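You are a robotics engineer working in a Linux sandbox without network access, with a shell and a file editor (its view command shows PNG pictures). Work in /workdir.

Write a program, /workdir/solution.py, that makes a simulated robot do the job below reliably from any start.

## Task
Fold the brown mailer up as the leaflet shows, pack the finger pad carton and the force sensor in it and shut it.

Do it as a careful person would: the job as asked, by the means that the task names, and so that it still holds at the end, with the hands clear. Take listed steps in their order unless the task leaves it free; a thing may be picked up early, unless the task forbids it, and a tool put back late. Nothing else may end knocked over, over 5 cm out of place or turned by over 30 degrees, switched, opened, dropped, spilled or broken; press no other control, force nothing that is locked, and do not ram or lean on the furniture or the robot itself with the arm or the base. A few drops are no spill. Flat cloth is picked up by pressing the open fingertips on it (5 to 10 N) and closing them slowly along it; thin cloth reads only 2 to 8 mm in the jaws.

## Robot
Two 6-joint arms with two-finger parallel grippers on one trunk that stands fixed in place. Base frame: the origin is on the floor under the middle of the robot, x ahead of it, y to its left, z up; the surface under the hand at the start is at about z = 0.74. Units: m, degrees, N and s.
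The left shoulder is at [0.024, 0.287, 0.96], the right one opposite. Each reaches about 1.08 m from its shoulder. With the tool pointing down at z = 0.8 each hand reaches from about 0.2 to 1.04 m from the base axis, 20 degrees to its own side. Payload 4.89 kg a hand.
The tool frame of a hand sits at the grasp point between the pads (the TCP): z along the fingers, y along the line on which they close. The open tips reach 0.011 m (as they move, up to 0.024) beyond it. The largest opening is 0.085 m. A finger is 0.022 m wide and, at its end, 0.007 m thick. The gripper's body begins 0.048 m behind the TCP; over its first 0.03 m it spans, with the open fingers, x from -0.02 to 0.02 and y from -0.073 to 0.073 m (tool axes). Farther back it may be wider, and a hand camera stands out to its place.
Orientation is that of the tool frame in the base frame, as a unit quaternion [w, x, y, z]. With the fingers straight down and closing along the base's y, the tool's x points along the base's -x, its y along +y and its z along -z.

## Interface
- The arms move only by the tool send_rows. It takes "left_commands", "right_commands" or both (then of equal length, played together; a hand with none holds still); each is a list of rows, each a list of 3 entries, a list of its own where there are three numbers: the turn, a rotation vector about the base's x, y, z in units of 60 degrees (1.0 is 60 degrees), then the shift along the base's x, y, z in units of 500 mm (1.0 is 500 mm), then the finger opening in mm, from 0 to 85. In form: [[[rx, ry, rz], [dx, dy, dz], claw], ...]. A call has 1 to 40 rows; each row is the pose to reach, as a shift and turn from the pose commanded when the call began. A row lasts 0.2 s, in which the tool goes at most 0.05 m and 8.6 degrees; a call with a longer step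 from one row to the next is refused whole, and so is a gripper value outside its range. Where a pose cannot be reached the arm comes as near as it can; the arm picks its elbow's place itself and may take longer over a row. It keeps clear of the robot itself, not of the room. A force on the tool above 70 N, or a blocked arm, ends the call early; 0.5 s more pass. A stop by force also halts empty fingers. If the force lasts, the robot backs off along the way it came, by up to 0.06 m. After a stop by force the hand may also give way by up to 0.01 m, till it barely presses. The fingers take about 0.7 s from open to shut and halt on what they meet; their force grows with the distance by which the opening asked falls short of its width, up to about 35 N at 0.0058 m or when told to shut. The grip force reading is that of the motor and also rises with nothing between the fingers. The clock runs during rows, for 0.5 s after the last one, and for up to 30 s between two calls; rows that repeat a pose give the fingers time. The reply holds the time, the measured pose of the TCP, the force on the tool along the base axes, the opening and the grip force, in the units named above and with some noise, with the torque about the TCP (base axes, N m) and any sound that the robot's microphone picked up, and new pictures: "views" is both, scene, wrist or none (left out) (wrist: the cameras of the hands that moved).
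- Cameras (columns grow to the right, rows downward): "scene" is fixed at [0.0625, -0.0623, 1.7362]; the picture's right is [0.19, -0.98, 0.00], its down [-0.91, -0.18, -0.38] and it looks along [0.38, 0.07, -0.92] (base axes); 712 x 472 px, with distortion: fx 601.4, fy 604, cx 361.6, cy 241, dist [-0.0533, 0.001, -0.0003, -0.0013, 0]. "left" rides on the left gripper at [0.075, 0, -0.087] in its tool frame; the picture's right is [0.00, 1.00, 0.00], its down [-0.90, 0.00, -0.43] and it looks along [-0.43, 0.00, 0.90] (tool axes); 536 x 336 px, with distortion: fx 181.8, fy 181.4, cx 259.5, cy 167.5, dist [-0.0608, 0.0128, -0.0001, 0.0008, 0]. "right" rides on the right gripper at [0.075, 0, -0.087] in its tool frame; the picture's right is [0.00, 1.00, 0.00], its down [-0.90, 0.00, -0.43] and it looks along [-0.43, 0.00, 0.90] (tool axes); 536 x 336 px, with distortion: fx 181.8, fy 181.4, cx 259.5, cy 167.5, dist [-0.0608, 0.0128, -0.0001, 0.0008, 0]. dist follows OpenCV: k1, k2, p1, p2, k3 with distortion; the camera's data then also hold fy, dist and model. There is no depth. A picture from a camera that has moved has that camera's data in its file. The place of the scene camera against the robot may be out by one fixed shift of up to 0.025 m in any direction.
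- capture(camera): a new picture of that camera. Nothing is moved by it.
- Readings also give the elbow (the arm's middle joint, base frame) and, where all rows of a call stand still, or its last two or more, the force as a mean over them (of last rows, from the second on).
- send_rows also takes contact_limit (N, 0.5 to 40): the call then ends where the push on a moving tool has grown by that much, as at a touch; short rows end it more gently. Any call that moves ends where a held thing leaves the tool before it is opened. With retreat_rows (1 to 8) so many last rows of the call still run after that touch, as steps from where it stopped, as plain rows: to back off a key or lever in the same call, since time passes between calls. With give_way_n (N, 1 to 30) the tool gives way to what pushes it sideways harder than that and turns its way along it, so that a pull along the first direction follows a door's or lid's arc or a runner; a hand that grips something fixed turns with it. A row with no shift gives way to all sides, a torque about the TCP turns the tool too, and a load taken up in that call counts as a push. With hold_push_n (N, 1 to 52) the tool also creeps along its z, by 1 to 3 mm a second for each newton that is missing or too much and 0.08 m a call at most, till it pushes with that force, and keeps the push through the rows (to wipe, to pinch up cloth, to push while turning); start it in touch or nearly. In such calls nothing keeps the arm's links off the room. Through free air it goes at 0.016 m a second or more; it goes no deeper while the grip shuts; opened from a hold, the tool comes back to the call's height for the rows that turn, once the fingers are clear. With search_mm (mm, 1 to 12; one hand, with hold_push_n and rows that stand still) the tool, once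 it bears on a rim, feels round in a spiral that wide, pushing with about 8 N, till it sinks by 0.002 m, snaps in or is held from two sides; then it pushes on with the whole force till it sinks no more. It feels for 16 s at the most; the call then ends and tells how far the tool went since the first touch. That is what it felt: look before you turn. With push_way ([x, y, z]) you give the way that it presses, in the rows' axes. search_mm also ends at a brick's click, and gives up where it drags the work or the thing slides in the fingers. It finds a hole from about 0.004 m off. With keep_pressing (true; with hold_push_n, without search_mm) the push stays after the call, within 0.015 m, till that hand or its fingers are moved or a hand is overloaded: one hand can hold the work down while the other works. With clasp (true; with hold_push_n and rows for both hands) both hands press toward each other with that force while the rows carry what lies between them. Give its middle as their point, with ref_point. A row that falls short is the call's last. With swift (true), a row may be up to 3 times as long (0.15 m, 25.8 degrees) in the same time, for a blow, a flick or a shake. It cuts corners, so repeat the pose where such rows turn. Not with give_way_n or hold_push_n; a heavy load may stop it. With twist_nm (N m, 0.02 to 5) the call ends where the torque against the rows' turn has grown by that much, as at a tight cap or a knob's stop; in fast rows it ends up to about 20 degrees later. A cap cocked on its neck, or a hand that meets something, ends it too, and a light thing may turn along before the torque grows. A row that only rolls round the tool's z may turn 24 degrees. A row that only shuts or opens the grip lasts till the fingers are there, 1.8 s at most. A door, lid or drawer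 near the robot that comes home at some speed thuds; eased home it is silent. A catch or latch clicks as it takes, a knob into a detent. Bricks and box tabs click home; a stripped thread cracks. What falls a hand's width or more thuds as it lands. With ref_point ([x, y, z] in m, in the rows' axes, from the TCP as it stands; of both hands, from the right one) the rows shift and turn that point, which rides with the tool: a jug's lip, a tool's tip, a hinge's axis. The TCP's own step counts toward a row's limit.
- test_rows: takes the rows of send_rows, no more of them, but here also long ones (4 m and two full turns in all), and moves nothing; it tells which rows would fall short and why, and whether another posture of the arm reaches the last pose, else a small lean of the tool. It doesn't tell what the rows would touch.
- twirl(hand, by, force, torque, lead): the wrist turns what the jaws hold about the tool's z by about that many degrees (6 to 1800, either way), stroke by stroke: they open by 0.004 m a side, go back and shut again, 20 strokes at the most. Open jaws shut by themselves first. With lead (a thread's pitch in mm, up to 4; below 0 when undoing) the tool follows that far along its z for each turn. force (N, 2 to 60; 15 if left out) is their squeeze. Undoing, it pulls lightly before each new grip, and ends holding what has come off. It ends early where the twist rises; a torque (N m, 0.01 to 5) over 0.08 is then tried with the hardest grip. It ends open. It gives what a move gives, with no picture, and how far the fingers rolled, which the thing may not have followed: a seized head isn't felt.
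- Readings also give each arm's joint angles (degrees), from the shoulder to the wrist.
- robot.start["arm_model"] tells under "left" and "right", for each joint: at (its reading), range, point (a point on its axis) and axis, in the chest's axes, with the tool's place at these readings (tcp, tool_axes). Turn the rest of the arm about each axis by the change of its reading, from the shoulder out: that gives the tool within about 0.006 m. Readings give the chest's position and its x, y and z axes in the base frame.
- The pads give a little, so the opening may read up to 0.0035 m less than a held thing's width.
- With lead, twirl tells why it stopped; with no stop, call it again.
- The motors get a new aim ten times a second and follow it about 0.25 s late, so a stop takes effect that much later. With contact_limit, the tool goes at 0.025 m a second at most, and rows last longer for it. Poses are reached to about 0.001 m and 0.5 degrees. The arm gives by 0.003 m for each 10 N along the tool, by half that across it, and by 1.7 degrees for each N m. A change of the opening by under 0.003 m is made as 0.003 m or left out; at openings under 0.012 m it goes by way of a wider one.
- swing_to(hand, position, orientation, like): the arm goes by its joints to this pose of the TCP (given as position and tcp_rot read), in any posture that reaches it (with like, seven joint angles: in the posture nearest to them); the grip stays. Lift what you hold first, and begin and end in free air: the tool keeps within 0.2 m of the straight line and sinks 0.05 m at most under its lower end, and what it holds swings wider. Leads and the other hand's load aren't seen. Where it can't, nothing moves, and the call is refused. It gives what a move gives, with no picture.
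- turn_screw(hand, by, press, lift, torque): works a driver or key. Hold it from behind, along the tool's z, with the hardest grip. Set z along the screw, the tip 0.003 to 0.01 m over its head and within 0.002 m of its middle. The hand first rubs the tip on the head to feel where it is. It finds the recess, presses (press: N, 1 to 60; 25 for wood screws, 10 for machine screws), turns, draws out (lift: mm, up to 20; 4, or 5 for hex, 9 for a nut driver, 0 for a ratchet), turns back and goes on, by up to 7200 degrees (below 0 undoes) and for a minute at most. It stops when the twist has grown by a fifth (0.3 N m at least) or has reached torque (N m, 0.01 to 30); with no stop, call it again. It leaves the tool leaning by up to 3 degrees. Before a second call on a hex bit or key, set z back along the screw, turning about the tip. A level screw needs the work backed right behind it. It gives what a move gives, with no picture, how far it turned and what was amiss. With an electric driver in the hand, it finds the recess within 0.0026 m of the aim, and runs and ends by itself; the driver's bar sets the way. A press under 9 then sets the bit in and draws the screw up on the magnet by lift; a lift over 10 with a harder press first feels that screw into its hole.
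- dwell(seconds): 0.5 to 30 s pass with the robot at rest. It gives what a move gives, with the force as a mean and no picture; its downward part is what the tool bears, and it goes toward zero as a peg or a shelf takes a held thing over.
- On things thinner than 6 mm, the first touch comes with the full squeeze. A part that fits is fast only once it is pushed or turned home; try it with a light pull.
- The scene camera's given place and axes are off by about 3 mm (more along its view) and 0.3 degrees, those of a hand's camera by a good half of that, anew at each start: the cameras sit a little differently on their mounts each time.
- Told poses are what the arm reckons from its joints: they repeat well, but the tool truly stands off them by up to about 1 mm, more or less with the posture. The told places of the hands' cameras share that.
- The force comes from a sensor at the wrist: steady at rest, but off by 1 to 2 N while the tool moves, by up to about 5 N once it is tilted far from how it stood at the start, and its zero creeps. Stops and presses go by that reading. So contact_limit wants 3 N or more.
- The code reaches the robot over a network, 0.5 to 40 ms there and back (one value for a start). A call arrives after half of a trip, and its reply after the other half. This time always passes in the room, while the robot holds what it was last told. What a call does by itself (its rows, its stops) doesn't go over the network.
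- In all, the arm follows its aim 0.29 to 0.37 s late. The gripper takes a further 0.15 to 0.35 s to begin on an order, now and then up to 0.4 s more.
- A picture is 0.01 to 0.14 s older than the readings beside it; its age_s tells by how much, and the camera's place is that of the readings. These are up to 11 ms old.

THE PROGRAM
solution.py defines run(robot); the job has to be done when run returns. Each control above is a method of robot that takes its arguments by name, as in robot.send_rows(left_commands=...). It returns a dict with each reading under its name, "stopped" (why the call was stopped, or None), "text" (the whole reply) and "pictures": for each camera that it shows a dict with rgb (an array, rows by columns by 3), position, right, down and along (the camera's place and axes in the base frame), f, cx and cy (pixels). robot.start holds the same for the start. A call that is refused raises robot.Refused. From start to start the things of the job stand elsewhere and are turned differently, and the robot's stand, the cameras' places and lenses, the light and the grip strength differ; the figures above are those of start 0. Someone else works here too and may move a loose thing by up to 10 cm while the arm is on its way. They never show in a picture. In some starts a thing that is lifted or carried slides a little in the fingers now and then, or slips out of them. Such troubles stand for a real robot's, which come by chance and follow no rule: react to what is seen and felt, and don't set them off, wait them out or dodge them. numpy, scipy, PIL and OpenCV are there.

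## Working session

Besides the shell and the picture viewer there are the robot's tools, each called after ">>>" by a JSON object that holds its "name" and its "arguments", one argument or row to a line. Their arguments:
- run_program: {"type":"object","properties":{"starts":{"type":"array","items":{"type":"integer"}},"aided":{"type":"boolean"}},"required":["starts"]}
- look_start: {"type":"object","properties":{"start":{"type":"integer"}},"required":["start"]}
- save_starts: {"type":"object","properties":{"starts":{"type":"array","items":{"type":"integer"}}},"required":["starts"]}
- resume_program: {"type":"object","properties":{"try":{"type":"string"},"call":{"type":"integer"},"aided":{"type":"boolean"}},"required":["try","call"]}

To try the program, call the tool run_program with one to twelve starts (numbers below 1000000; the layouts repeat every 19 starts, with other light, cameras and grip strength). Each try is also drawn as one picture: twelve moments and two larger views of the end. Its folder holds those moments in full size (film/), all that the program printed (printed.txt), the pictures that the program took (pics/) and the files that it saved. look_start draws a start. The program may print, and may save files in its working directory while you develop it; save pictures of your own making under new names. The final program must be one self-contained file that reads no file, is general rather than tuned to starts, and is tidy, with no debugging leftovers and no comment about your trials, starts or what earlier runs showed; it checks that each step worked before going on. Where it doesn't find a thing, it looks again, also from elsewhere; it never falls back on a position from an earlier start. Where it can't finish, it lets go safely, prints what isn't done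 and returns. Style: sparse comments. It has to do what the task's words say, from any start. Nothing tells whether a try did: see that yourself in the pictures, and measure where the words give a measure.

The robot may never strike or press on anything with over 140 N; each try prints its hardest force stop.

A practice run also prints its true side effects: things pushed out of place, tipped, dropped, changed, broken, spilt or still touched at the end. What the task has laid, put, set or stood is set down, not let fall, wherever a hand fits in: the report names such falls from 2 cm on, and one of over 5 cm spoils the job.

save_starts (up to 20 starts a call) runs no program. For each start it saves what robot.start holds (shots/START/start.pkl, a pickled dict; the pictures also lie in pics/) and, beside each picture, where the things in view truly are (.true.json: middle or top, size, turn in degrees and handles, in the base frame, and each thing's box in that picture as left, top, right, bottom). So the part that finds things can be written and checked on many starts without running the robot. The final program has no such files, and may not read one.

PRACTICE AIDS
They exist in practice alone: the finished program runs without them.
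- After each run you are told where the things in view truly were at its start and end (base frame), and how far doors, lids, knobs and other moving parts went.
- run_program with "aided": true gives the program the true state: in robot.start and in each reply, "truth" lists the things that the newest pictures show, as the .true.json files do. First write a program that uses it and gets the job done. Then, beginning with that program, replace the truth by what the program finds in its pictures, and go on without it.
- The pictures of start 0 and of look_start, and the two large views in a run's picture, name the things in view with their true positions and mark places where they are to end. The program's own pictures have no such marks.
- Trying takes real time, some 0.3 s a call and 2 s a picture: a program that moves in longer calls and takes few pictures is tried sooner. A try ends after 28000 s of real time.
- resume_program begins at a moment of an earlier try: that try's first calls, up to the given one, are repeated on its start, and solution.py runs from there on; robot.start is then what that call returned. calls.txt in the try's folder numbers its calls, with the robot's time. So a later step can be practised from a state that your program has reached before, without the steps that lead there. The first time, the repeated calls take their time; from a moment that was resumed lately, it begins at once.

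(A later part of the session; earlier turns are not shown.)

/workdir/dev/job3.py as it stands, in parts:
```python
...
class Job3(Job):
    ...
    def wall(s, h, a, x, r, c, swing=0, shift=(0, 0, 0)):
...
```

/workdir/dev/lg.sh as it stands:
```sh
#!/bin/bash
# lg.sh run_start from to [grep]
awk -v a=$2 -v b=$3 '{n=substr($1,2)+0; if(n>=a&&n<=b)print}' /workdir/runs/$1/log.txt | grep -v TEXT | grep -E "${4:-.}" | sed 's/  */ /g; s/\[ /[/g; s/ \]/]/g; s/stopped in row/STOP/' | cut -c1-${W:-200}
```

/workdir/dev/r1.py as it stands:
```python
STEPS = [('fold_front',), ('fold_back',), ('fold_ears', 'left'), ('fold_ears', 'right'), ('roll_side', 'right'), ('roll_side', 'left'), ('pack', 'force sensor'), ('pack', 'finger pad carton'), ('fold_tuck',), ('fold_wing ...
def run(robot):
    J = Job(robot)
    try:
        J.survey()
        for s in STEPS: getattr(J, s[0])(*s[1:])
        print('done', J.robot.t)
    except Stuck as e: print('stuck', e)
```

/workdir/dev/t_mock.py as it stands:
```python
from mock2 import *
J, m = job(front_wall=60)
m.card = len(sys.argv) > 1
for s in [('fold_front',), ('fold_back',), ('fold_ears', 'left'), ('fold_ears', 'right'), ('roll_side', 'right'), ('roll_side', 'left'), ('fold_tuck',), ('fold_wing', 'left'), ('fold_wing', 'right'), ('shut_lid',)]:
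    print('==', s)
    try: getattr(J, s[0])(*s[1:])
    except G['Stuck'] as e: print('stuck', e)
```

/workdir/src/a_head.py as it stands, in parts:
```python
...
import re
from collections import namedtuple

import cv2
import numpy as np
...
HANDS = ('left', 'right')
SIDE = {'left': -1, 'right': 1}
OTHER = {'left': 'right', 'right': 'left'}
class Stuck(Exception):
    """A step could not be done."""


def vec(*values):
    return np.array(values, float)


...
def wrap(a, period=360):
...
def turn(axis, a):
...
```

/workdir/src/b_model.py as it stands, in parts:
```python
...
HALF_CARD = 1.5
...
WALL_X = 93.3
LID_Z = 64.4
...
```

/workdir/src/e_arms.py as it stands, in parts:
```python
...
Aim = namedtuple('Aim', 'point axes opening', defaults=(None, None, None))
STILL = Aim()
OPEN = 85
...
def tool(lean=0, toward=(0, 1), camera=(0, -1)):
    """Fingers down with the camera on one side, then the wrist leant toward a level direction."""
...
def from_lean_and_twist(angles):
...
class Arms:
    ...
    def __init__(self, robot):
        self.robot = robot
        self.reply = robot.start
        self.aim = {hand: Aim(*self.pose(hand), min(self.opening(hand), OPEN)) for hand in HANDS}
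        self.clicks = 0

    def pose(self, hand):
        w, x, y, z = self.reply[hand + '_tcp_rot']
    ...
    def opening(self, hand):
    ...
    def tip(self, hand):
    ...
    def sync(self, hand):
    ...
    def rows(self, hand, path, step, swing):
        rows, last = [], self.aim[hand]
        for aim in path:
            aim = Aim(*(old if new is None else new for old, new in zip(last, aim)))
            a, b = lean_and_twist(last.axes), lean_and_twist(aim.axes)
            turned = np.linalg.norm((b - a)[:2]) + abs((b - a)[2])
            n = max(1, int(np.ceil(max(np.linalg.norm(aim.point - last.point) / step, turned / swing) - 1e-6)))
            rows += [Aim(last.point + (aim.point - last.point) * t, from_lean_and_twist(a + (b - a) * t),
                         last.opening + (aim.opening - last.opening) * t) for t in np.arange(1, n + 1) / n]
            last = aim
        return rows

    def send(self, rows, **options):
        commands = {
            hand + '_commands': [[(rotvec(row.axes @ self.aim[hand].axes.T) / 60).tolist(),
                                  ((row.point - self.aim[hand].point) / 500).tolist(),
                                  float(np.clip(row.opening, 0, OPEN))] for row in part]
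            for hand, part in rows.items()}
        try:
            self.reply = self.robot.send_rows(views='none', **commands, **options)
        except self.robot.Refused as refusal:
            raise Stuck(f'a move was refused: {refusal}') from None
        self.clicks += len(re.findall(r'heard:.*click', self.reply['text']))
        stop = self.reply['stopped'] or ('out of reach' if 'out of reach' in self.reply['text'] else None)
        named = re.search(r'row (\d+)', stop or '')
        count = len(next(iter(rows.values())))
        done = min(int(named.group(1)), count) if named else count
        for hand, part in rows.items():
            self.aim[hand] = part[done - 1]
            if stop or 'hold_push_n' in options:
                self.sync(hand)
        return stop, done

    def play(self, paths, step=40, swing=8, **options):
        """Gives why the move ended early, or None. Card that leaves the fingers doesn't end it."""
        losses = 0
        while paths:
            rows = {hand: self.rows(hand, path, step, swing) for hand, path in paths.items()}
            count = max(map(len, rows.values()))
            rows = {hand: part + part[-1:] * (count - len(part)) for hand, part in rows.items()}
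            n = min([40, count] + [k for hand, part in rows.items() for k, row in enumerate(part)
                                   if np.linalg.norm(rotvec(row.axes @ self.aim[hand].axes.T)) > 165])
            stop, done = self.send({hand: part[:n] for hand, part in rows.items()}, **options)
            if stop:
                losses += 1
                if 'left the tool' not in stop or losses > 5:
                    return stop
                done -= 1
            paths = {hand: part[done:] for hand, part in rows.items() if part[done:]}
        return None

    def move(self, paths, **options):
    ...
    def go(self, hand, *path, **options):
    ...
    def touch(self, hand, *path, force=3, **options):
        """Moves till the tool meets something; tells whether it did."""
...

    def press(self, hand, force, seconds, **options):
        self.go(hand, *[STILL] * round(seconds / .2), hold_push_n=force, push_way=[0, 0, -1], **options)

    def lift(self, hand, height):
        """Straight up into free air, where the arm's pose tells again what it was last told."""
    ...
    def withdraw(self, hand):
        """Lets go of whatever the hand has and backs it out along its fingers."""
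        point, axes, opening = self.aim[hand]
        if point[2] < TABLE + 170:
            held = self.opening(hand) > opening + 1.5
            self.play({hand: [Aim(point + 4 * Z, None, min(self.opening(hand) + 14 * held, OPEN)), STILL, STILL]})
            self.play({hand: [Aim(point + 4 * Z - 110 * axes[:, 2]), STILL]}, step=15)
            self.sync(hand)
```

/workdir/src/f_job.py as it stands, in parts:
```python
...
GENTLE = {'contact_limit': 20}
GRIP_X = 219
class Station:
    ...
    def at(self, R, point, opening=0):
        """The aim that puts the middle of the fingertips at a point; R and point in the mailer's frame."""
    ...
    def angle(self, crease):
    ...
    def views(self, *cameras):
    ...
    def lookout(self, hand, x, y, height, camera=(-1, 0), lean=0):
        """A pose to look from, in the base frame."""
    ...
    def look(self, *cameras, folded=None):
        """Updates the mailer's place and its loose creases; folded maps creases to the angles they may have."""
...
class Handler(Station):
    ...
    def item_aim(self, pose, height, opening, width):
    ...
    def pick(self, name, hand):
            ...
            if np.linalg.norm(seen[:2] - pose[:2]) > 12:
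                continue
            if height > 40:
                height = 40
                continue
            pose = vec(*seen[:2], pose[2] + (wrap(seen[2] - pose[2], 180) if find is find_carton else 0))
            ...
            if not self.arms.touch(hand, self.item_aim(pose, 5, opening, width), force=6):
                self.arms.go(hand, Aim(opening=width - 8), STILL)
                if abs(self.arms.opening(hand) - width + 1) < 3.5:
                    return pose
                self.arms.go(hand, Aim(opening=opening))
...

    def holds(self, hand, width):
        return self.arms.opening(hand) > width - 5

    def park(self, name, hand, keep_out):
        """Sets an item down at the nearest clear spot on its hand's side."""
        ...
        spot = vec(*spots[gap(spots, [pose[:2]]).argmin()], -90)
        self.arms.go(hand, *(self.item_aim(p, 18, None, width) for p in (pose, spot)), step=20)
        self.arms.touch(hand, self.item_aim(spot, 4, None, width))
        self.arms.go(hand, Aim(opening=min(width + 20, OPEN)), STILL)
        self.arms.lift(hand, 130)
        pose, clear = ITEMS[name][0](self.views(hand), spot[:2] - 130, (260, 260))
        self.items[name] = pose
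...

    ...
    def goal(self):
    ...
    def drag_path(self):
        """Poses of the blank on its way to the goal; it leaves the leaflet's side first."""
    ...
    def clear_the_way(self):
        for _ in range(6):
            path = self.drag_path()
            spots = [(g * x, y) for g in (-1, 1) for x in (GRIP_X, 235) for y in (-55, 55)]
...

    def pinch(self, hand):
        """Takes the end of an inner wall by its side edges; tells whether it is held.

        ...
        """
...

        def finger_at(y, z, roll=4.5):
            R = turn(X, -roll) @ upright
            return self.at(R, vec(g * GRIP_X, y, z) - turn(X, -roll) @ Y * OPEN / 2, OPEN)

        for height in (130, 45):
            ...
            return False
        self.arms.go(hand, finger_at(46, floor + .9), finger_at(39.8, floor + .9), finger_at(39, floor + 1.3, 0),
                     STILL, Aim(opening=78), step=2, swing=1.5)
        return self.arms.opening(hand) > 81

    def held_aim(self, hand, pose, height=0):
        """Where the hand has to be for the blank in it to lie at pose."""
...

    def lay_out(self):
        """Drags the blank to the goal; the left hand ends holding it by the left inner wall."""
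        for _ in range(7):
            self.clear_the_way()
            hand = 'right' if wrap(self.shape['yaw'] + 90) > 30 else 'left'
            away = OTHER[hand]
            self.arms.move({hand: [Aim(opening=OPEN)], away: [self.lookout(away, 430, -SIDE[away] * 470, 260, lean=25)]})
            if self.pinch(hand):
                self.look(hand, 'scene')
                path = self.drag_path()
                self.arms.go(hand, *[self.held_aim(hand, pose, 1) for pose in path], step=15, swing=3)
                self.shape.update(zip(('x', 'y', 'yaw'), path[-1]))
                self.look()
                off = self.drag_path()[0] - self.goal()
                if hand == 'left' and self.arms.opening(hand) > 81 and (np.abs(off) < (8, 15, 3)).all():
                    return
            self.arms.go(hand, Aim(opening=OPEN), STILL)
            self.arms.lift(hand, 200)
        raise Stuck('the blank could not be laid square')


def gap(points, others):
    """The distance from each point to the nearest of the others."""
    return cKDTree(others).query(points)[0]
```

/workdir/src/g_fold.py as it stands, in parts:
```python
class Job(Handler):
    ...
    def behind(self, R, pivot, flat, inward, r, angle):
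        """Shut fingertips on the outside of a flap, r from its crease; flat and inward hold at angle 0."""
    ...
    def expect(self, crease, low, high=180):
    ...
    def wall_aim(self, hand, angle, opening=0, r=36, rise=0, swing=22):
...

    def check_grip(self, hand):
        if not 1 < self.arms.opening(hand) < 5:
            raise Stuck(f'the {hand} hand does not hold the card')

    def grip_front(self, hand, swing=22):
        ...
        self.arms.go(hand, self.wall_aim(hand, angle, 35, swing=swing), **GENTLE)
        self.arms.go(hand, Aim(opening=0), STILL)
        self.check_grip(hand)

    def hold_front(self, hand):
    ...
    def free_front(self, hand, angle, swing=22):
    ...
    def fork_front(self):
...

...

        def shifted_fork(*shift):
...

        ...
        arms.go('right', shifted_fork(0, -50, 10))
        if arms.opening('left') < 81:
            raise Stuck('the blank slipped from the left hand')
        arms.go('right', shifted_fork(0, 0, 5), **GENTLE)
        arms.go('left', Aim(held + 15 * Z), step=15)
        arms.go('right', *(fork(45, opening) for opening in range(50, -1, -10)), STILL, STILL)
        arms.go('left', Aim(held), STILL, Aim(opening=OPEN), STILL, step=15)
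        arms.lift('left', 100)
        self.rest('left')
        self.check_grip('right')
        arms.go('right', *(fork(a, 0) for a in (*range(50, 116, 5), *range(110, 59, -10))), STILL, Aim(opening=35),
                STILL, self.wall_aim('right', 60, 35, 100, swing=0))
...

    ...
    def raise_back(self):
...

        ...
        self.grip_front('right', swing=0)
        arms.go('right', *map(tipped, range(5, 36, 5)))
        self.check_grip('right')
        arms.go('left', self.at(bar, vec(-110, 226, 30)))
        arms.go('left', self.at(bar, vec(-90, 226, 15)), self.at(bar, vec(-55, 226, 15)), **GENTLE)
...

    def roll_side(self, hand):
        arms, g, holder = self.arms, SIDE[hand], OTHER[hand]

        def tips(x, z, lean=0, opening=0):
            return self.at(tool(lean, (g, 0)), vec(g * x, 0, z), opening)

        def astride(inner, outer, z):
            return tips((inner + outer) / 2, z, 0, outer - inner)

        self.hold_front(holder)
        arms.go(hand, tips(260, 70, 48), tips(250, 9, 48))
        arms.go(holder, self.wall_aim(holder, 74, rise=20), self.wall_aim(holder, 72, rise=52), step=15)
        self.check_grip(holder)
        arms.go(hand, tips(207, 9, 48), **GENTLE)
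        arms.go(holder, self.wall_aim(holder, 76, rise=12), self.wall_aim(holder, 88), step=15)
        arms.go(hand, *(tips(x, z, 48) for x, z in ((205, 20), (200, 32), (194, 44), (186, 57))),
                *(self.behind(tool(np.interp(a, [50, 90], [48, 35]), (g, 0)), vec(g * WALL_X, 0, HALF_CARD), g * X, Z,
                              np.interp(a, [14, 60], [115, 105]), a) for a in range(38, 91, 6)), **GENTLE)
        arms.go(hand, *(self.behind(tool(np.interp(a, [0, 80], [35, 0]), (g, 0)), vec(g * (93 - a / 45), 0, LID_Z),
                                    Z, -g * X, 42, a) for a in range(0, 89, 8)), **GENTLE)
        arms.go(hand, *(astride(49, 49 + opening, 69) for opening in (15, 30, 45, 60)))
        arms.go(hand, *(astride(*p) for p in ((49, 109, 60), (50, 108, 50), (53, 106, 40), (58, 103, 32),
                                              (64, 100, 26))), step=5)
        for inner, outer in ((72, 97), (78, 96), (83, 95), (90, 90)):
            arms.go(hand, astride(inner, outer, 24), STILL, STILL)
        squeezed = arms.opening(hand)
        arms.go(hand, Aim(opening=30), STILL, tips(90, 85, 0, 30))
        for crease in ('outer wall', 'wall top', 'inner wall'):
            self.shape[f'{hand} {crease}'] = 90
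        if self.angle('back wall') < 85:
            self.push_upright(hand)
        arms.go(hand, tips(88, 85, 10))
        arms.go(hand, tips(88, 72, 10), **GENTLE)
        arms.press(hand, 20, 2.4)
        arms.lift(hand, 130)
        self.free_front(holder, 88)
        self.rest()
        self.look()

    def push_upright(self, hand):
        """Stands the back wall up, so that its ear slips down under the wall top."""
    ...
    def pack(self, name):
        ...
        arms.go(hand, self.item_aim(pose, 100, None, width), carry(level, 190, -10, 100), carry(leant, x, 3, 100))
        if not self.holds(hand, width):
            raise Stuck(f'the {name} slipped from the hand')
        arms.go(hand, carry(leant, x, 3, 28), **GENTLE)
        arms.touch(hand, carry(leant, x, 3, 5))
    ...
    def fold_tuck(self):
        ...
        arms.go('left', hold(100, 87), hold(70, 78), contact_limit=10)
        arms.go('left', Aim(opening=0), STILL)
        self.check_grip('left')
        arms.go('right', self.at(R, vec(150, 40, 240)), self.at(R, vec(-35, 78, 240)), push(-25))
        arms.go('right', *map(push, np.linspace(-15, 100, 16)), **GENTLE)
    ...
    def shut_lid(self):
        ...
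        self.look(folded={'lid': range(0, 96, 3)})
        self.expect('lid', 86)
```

```bash
cd /workdir; dev/lg.sh 036_start2 0 300 | sed 's/\[420.7.*| ERR/ERR/' | W=200 cut -c1-190; sed 's/\[420.7.*| ERR/ERR/' runs/036_start2/log.txt | grep -v TEXT | grep "T[0-9]*  *ERR" | cut -c1-150
```

```text
[219 0s] T ERR [0.3 0.7 -0.2] z0 t0 bw=88.3 fw=88.6 lbe=88.3 lfe=91.1 liw=5.5 low=80.9 lw
[220 444s] s 3 l [-100.9 0.3 106.2] o0.0 F[-1.6 -0.5 -0.5] r [28.8 -47.6 37.3] o2.7 F[-0.4 -1.1 -0.3] 
[221 444s] T0 ERR [0.5 0.7 -0.5] z0 t0 bw=88.3 fw=88.6 lbe=88.7 lfe=91.1 liw=5.2 low=84.4
[222 445s] s 3 l [-94.2 -0. 106.8] o0.0 F[-1.9 -0.6 -0.8] r [28.8 -47.5 37.3] o2.7 F[-0.1 -1.2 -0.1] 
[223 445s] T8 ERR [0.3 0.7 -0.2] z0 t0 bw=88.3 fw=88.6 lbe=89.2 lfe=91.1 liw=4.6 low=88.6
[224 446s] s 3 l [-88.4 0.5 106.3] o0.0 F[-1.8 0.3 -1.2] r [28.9 -47.5 37.5] o2.7 F[-0.3 -1.4 -0.4] 
[225 446s] T16 ERR [0.4 0.8 -0.2] z0 t0 fw=88.6 lbe=90.0 lfe=91.1 liw=6.0 low=90.4 lwt=7.
[226 448s] s 3 l [-82. -0.1 104.7] o0.0 F[-1.6 0.8 -1.] r [28.4 -47.8 37.4] o2.7 F[-0.6 -2.6 0.] 
[227 448s] T24 ERR [0.6 -0. -0.4] z0 t0 fw=88.6 lbe=90.1 lfe=91.1 liw=10.0 low=90.4 lwt=1
[228 449s] s 3 l [-75.6 -0.1 102.7] o0.0 F[-1.5 1.7 -0.8] r [28.8 -47.8 37.2] o2.7 F[-0.5 -2.2 -0.9] 
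[229 449s] T32 ERR [0.9 0.8 0.1] z0 t0 fw=88.5 lbe=90.1 lfe=91.1 liw=12.8 low=90.4 lwt=17
[230 450s] s 3 l [-70. 0.5 99.2] o0.0 F[-1.9 1.2 -0.2] r [28.7 -47.8 37.2] o3.2 F[-0.1 -2.4 -0.7] 
[231 450s] T40 ERR [0.9 0.8 0.1] z0 t0 fw=88.4 lbe=90.1 lfe=91.1 liw=13.1 low=90.4 lwt=26
[232 452s] s 3 l [-64.5 -0.3 95.9] o0.0 F[-1. 0.4 0.2] r [28.7 -47.9 37.2] o2.7 F[-0.5 -1.8 -0.8] 
[233 452s] T48 ERR [1.1 0.5 -0.2] z0 t0 fw=88.3 lbe=90.1 lfe=91.1 liw=13.1 low=90.4 lwt=3
[234 453s] s 3 l [-61. 1.9 94.3] o0.0 F[0.2 7.2 5.5] r [29.8 -47.6 37.4] o3.2 F[0.3 -6.6 -0.4] 
[235 453s] T56 ERR [0.4 2.8 1.] z0 t0 fw=88.3 lbe=90.1 lfe=91.1 liw=12.9 low=90.4 lwt=37.
[236 454s] s 3 l [-58.3 3.6 93.] o0.0 F[1.3 16.5 13.7] r [31.6 -46.8 37.3] o3.6 F[0.6 -13.6 -1.] 
[237 454s] T64 ERR [-1.1 5.6 2.6] z0 t0 fw=88.3 lbe=90.1 lfe=91.1 liw=12.0 low=90.4 lwt=4
[238 456s] s 3 l [-52.7 0.7 80.8] o0.0 F[-1.4 -1.2 1.4] r [28.2 -47.5 37.2] o3.2 F[1.1 -1. -0.6] 
[239 456s] T72 ERR [0.6 0.4 0.1] z0 t0 fw=88.1 lbe=90.0 lfe=91.1 liw=11.8 low=90.4 lwt=60
[240 457s] s 3 l [-50.9 0.2 74.3] o0.0 F[-1.4 -0.2 1.3] r [28.4 -47.6 37.2] o2.7 F[0.4 -1.6 -1.2] 
[241 457s] T80 ERR [1.1 0.8 -0.2] z0 t0 fw=88.2 lbe=90.0 lfe=91.1 liw=11.7 low=90.4 lwt=6
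[242 458s] s 3 l [-49.8 0.4 67.7] o0.0 F[-1.5 -1.5 1.7] r [28.3 -47.5 37.2] o2.7 F[0.7 -1.3 -1.3] 
[243 458s] T88 ERR [1.1 0.3 -0.1] z0 t0 fw=88.2 lbe=90.0 lfe=91.1 liw=11.7 low=90.4 lwt=7
[219 0s] T ERR [ 0.3  0.7 -0.2] z0 t0 bw=88.3 fw=88.6 lbe=88.3 lfe=91.1 liw=5.5 low=80.9 lwt=6.2 rbe=89.4 rfe=89.4 riw=85.5 row=89.6 rwt=93.8
[221 444s] T0 ERR [ 0.5  0.7 -0.5] z0 t0 bw=88.3 fw=88.6 lbe=88.7 lfe=91.1 liw=5.2 low=84.4 lwt=5.9 rbe=89.4 riw=85.5 row=89.6 rwt=93.8
[223 445s] T8 ERR [ 0.3  0.7 -0.2] z0 t0 bw=88.3 fw=88.6 lbe=89.2 lfe=91.1 liw=4.6 low=88.6 lwt=5.2 rbe=89.4 riw=85.5 row=89.6 rwt=93.8
[225 446s] T16 ERR [ 0.4  0.8 -0.2] z0 t0 fw=88.6 lbe=90.0 lfe=91.1 liw=6.0 low=90.4 lwt=7.2 rbe=89.4 rfe=89.4 riw=85.5 row=89.6 rwt=93.8
[227 448s] T24 ERR [ 0.6 -0.  -0.4] z0 t0 fw=88.6 lbe=90.1 lfe=91.1 liw=10.0 low=90.4 lwt=12.2 rbe=89.4 rfe=89.4 riw=85.5 row=89.6 rwt=93.8
[229 449s] T32 ERR [0.9 0.8 0.1] z0 t0 fw=88.5 lbe=90.1 lfe=91.1 liw=12.8 low=90.4 lwt=17.8 rbe=89.4 riw=85.5 row=89.6 rwt=93.8
[231 450s] T40 ERR [0.9 0.8 0.1] z0 t0 fw=88.4 lbe=90.1 lfe=91.1 liw=13.1 low=90.4 lwt=26.1 rfe=89.4 riw=85.5 row=89.6 rwt=93.8
[233 452s] T48 ERR [ 1.1  0.5 -0.2] z0 t0 fw=88.3 lbe=90.1 lfe=91.1 liw=13.1 low=90.4 lwt=34.4 rfe=89.4 riw=85.5 row=89.6 rwt=93.8
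[235 453s] T56 ERR [0.4 2.8 1. ] z0 t0 fw=88.3 lbe=90.1 lfe=91.1 liw=12.9 low=90.4 lwt=37.8 rfe=89.4 riw=85.5 row=89.6 rwt=93.8
[237 454s] T64 ERR [-1.1  5.6  2.6] z0 t0 fw=88.3 lbe=90.1 lfe=91.1 liw=12.0 low=90.4 lwt=40.3 l=2.1 rfe=89.4 riw=85.5 row=89.6 rwt=93.8
[239 456s] T72 ERR [0.6 0.4 0.1] z0 t0 fw=88.1 lbe=90.0 lfe=91.1 liw=11.8 low=90.4 lwt=60.2 l=-2.6 rfe=89.4 riw=85.7 row=89.6 rwt=93.6
[241 457s] T80 ERR [ 1.1  0.8 -0.2] z0 t0 fw=88.2 lbe=90.0 lfe=91.1 liw=11.7 low=90.4 lwt=68.8 l=-2.7 rfe=89.4 riw=85.7 row=89.6 rwt=93.6
[243 458s] T88 ERR [ 1.1  0.3 -0.1] z0 t0 fw=88.2 lbe=90.0 lfe=91.1 liw=11.7 low=90.4 lwt=77.2 l=-2.9 rfe=89.4 riw=85.7 row=89.6 rwt=93.6
```

```bash
cd /workdir; python3 - <<'E'
def sub(p, *pairs):
    s=open(p).read()
    for a,b in pairs:
        assert s.count(a)==1,(p,a,s.count(a)); s=s.replace(a,b)
    open(p,'w').write(s)
open('/workdir/dev/ed.py','w').write('''def sub(p, *pairs):
    s=open(p).read()
    for a,b in pairs:
        assert s.count(a)==1,(p,a,s.count(a)); s=s.replace(a,b)
    open(p,'w').write(s)
def between(p, a, b, new):
    s=open(p).read(); i=s.index(a); j=s.index(b,i) if b else len(s); open(p,'w').write(s[:i]+new+s[j:])
''')
exec(open('/workdir/dev/ed.py').read())
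sub('src/a_head.py',('''    """A step could not be done."""
''','''    """A step could not be done."""


class Slipped(Stuck):
    """What a hand gripped has left it."""
'''))
sub('src/e_arms.py',
("        self.clicks = 0\n","        self.clicks = 0\n        self.gripped = {}\n"),
("""            rows += [Aim(last.point + (aim.point - last.point) * t, from_lean_and_twist(a + (b - a) * t),
                         last.opening + (aim.opening - last.opening) * t) for t in np.arange(1, n + 1) / n]
""","""            rows += [Aim(last.point + (aim.point - last.point) * t, from_lean_and_twist(a + (b - a) * t), aim.opening)
                     for t in np.arange(1, n + 1) / n]
"""),
("""                self.sync(hand)
        return stop, done
""","""                self.sync(hand)
        for hand, least in list(self.gripped.items()):
            if self.aim[hand].opening > least:
                del self.gripped[hand]
            elif self.opening(hand) < least:
                del self.gripped[hand]
                raise Slipped(f'the {hand} hand lost its grip')
        return stop, done
"""),
('''"""Gives why the move ended early, or None. Card that leaves the fingers doesn't end it."""''','''"""Gives why the move ended early, or None. Card that was only pushed may leave the fingers."""'''),
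("""    def press(self""","""    def grip(self, hand, opening, least, most):
        \"\"\"Closes the fingers; tells whether they stopped on something, and from then on watches for a slip.\"\"\"
        self.go(hand, Aim(opening=opening), STILL)
        if least < self.opening(hand) < most:
            self.gripped[hand] = least
        return hand in self.gripped

    def press(self"""),
("""        point, axes, opening = self.aim[hand]
        if point[2]""","""        point, axes, opening = self.aim[hand]
        self.gripped.pop(hand, None)
        if point[2]"""))
sub('src/f_job.py',
("""                self.arms.go(hand, Aim(opening=width - 8), STILL)
                if abs(self.arms.opening(hand) - width + 1) < 3.5:
""","""                if self.arms.grip(hand, width - 8, width - 4.5, width + 2.5):
"""),
("""    def holds(self, hand, width):
        return self.arms.opening(hand) > width - 5

""",""),
("""        self.arms.go(hand, *(self.item_aim(p, 18, None, width) for p in (pose, spot)), step=20)
        self.arms.touch(hand, self.item_aim(spot, 4, None, width))
""","""        with suppress(Slipped):
            self.arms.go(hand, *(self.item_aim(p, 18, None, width) for p in (pose, spot)), step=20)
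            self.arms.touch(hand, self.item_aim(spot, 4, None, width))
"""),
("ITEMS[name][0](self.views(hand), spot[:2] - 130, (260, 260))","ITEMS[name][0](self.views(hand), self.arms.tip(hand)[:2] - 130, (260, 260))"),
("        for _ in range(6):\n            path","        for _ in range(10):\n            path"),
("""        def finger_at(y, z, roll=4.5):
            R = turn(X, -roll) @ upright
            return self.at(R, vec(g * GRIP_X, y, z) - turn(X, -roll) @ Y * OPEN / 2, OPEN)
""","""        def finger_at(y, z, roll=4.5, x=GRIP_X + 9):
            R = turn(X, -roll) @ upright
            return self.at(R, vec(g * x, y, z) - turn(X, -roll) @ Y * OPEN / 2, OPEN)
"""),
("""        self.arms.go(hand, finger_at(46, floor + .9), finger_at(39.8, floor + .9), finger_at(39, floor + 1.3, 0),
                     STILL, Aim(opening=78), step=2, swing=1.5)
        return self.arms.opening(hand) > 81
""","""        z = floor + 1
        self.arms.go(hand, finger_at(46, z), finger_at(39.5, z), finger_at(39.2, z, 0), finger_at(38.5, z, 0), STILL,
                     finger_at(39.5, z, 0), finger_at(39.5, z, 0, GRIP_X), STILL, step=2, swing=1.5)
        return self.arms.grip(hand, 78, 81.5, 84.5)
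"""))
between('src/f_job.py',"    def lay_out(self):","def gap(",'''    def lay_out(self):
        """Drags the blank to the goal; the left hand ends holding it by the left inner wall."""
        for _ in range(15):
            self.clear_the_way()
            hand = 'right' if wrap(self.shape['yaw'] + 90) > 30 else 'left'
            away = OTHER[hand]
            self.arms.move({hand: [Aim(opening=OPEN)], away: [self.lookout(away, 430, -SIDE[away] * 470, 260, lean=25)]})
            if self.pinch(hand):
                self.look(hand, 'scene')
                self.drag(hand, self.drag_path())
                off = self.drag_path()[0] - self.goal()
                if 'left' in self.arms.gripped and (np.abs(off) < (8, 15, 3)).all():
                    return
            self.arms.go(hand, Aim(opening=OPEN), STILL)
            self.arms.lift(hand, 200)
        raise Stuck('the blank could not be laid square')

    def drag(self, hand, path):
        """Slides the gripped mailer through a list of poses, as far as the grip lasts."""
        aims = [self.held_aim(hand, pose, 1) for pose in path]
        with suppress(Slipped):
            self.arms.go(hand, *aims, step=15, swing=3)
        reached = gap([aim.point for aim in aims], [self.arms.aim[hand].point]).argmin()
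        self.shape.update(zip(('x', 'y', 'yaw'), path[reached]))
        self.look()


''')
sub('src/a_head.py',("from collections import namedtuple\n","from collections import namedtuple\nfrom contextlib import suppress\n"))
sub('src/g_fold.py',
("""    def check_grip(self, hand):
        if not 1 < self.arms.opening(hand) < 5:
            raise Stuck(f'the {hand} hand does not hold the card')
""","""    def grip_card(self, hand, most=6):
        if not self.arms.grip(hand, 0, 1, most):
            raise Stuck(f'the {hand} hand missed the card')
"""),
("""        self.arms.go(hand, Aim(opening=0), STILL)
        self.check_grip(hand)
""","        self.grip_card(hand)\n"),
("""        if arms.opening('left') < 81:
            raise Stuck('the blank slipped from the left hand')
        arms.go('right', shifted_fork(0, 0, 5), **GENTLE)
""","""        arms.go('right', shifted_fork(0, 0, 5), **GENTLE)
        arms.gripped.clear()
"""),
("""range(50, -1, -10)), STILL, STILL)
""","""(45, 30, 15)))
        self.grip_card('right', 14)
"""),
("""        self.rest('left')
        self.check_grip('right')
""","        self.rest('left')\n"),
("""36, 5)))
        self.check_grip('right')
""","36, 5)))\n"),
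("""        arms.go('left', Aim(opening=0), STILL)
        self.check_grip('left')
""","        self.grip_card('left')\n"),
("""        if not self.holds(hand, width):
            raise Stuck(f'the {name} slipped from the hand')
""",""))
between('src/g_fold.py',"    def roll_side(self","    def push_upright",'''    def roll_side(self, hand):
        """The holder lifts the mailer to let the other hand under the side flap, which that hand then rolls in."""
        arms, g, holder = self.arms, SIDE[hand], OTHER[hand]
        rest, clicks = self.angle('front wall'), arms.clicks

        def leant(lean):
            return turn(X, np.interp(lean, [35, 48], [8, 0])) @ tool(lean, (g, 0))

        def tips(x, z, lean=0, opening=0):
            return self.at(leant(lean), vec(g * x, 0, z), opening)

        def astride(inner, outer, z):
            return tips((inner + outer) / 2, z, 0, outer - inner)

        def raising(angle):
            return self.behind(leant(np.interp(angle, [50, 90], [48, 35])), vec(g * WALL_X, 0, HALF_CARD), g * X, Z,
                               np.interp(angle, [14, 60], [115, 105]), angle)

        def rolling(angle):
            return self.behind(leant(np.interp(angle, [0, 80], [35, 0])), vec(g * (WALL_X - angle / 40), 0, LID_Z),
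                               Z, -g * X, 42, angle)

        arms.go(hand, tips(260, 70, 54), tips(250, 11, 54))
        self.grip_front(holder)
        arms.go(holder, self.wall_aim(holder, rest, rise=50), step=15)
        arms.go(hand, tips(211, 11, 54), **GENTLE)
        arms.go(holder, self.wall_aim(holder, rest, rise=10), self.wall_aim(holder, 88), step=15)
        arms.go(hand, tips(205, 20, 52), tips(200, 32, 50), tips(194, 44, 48), tips(186, 57, 48),
                *map(raising, range(38, 91, 6)), **GENTLE)
        arms.go(hand, *map(rolling, range(0, 89, 8)), **GENTLE)
        arms.go(hand, *(astride(49, 49 + opening, 69) for opening in (15, 30, 45, 60)))
        arms.go(hand, astride(49, 109, 60), astride(50, 107, 50), astride(53, 106, 40), astride(58, 103, 32),
                astride(64, 100, 26), step=5)
        for inner, outer in ((72, 97), (78, 96), (83, 95), (90, 90)):
            arms.go(hand, astride(inner, outer, 24), STILL, STILL)
        arms.go(hand, Aim(opening=30), STILL, tips(90, 85, 0, 30))
        for crease in ('outer wall', 'wall top', 'inner wall'):
            self.shape[f'{hand} {crease}'] = 90
        if self.angle('back wall') < 85:
            self.push_upright(hand)
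        arms.go(hand, tips(88, 85, 10))
        arms.go(hand, tips(88, 72, 10), **GENTLE)
        arms.press(hand, 20, 2.4)
        arms.lift(hand, 130)
        self.free_front(holder, 88)
        self.rest()
        self.look(folded={f'{hand} outer wall': range(0, 91, 5)})
        self.expect(f'{hand} outer wall', 85)
        print('clicks', arms.clicks - clicks)

''')
open('src/g_fold.py','a').write('''    # Keeping going

    def let_go(self):
        for hand in HANDS:
            self.arms.withdraw(hand)
        if self.shape:
            self.rest()

    def attempt(self, step, *arguments):
        """Does a step; after trouble it lets go, looks again and repeats it."""
        for tries_left in range(4, -1, -1):
            try:
                return step(*arguments)
            except Stuck:
                if not tries_left:
                    raise
                self.let_go()
                self.look(folded={crease: self.angle(crease) + np.arange(-90, 91, 5) for crease in self.loose})


''')
s=open('src/g_fold.py').read().replace("self.expect('lid', 86)\n\n\n    # Keeping","self.expect('lid', 86)\n\n    # Keeping"); open('src/g_fold.py','w').write(s)
sub('dev/r1.py',("getattr(J, s[0])(*s[1:])","J.attempt(getattr(J, s[0]), *s[1:])"))
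E
cd dev; python3 t_mock.py | cut -c1-200; cd ..; src/build.sh dev/log.py dev/r1.py
```

```text
== ('fold_front',)
== ('fold_back',)
== ('fold_ears', 'left')
== ('fold_ears', 'right')
== ('roll_side', 'right')
roll_side:197 n=12 arms 60 @11
1308 solution.pyTraceback (most recent call last):
  File "/workdir/dev/t_mock.py", line 6, in <module>
    try: getattr(J, s[0])(*s[1:])
         ~~~~~~~~~~~~~~~~^^^^^^^^
  File "/workdir/src/g_fold.py", line 214, in roll_side
    self.look(folded={f'{hand} outer wall': range(0, 91, 5)})
    ~~~~~~~~~^^^^^^^^^^^^^^^^^^^^^^^^^^^^^^^^^^^^^^^^^^^^^^^^
  File "/workdir/dev/mock2.py", line 55, in look
    for k in folded or {}: J.shape[k] = REST[k]
                                        ~~~~^^^
KeyError: 'right outer wall'
```

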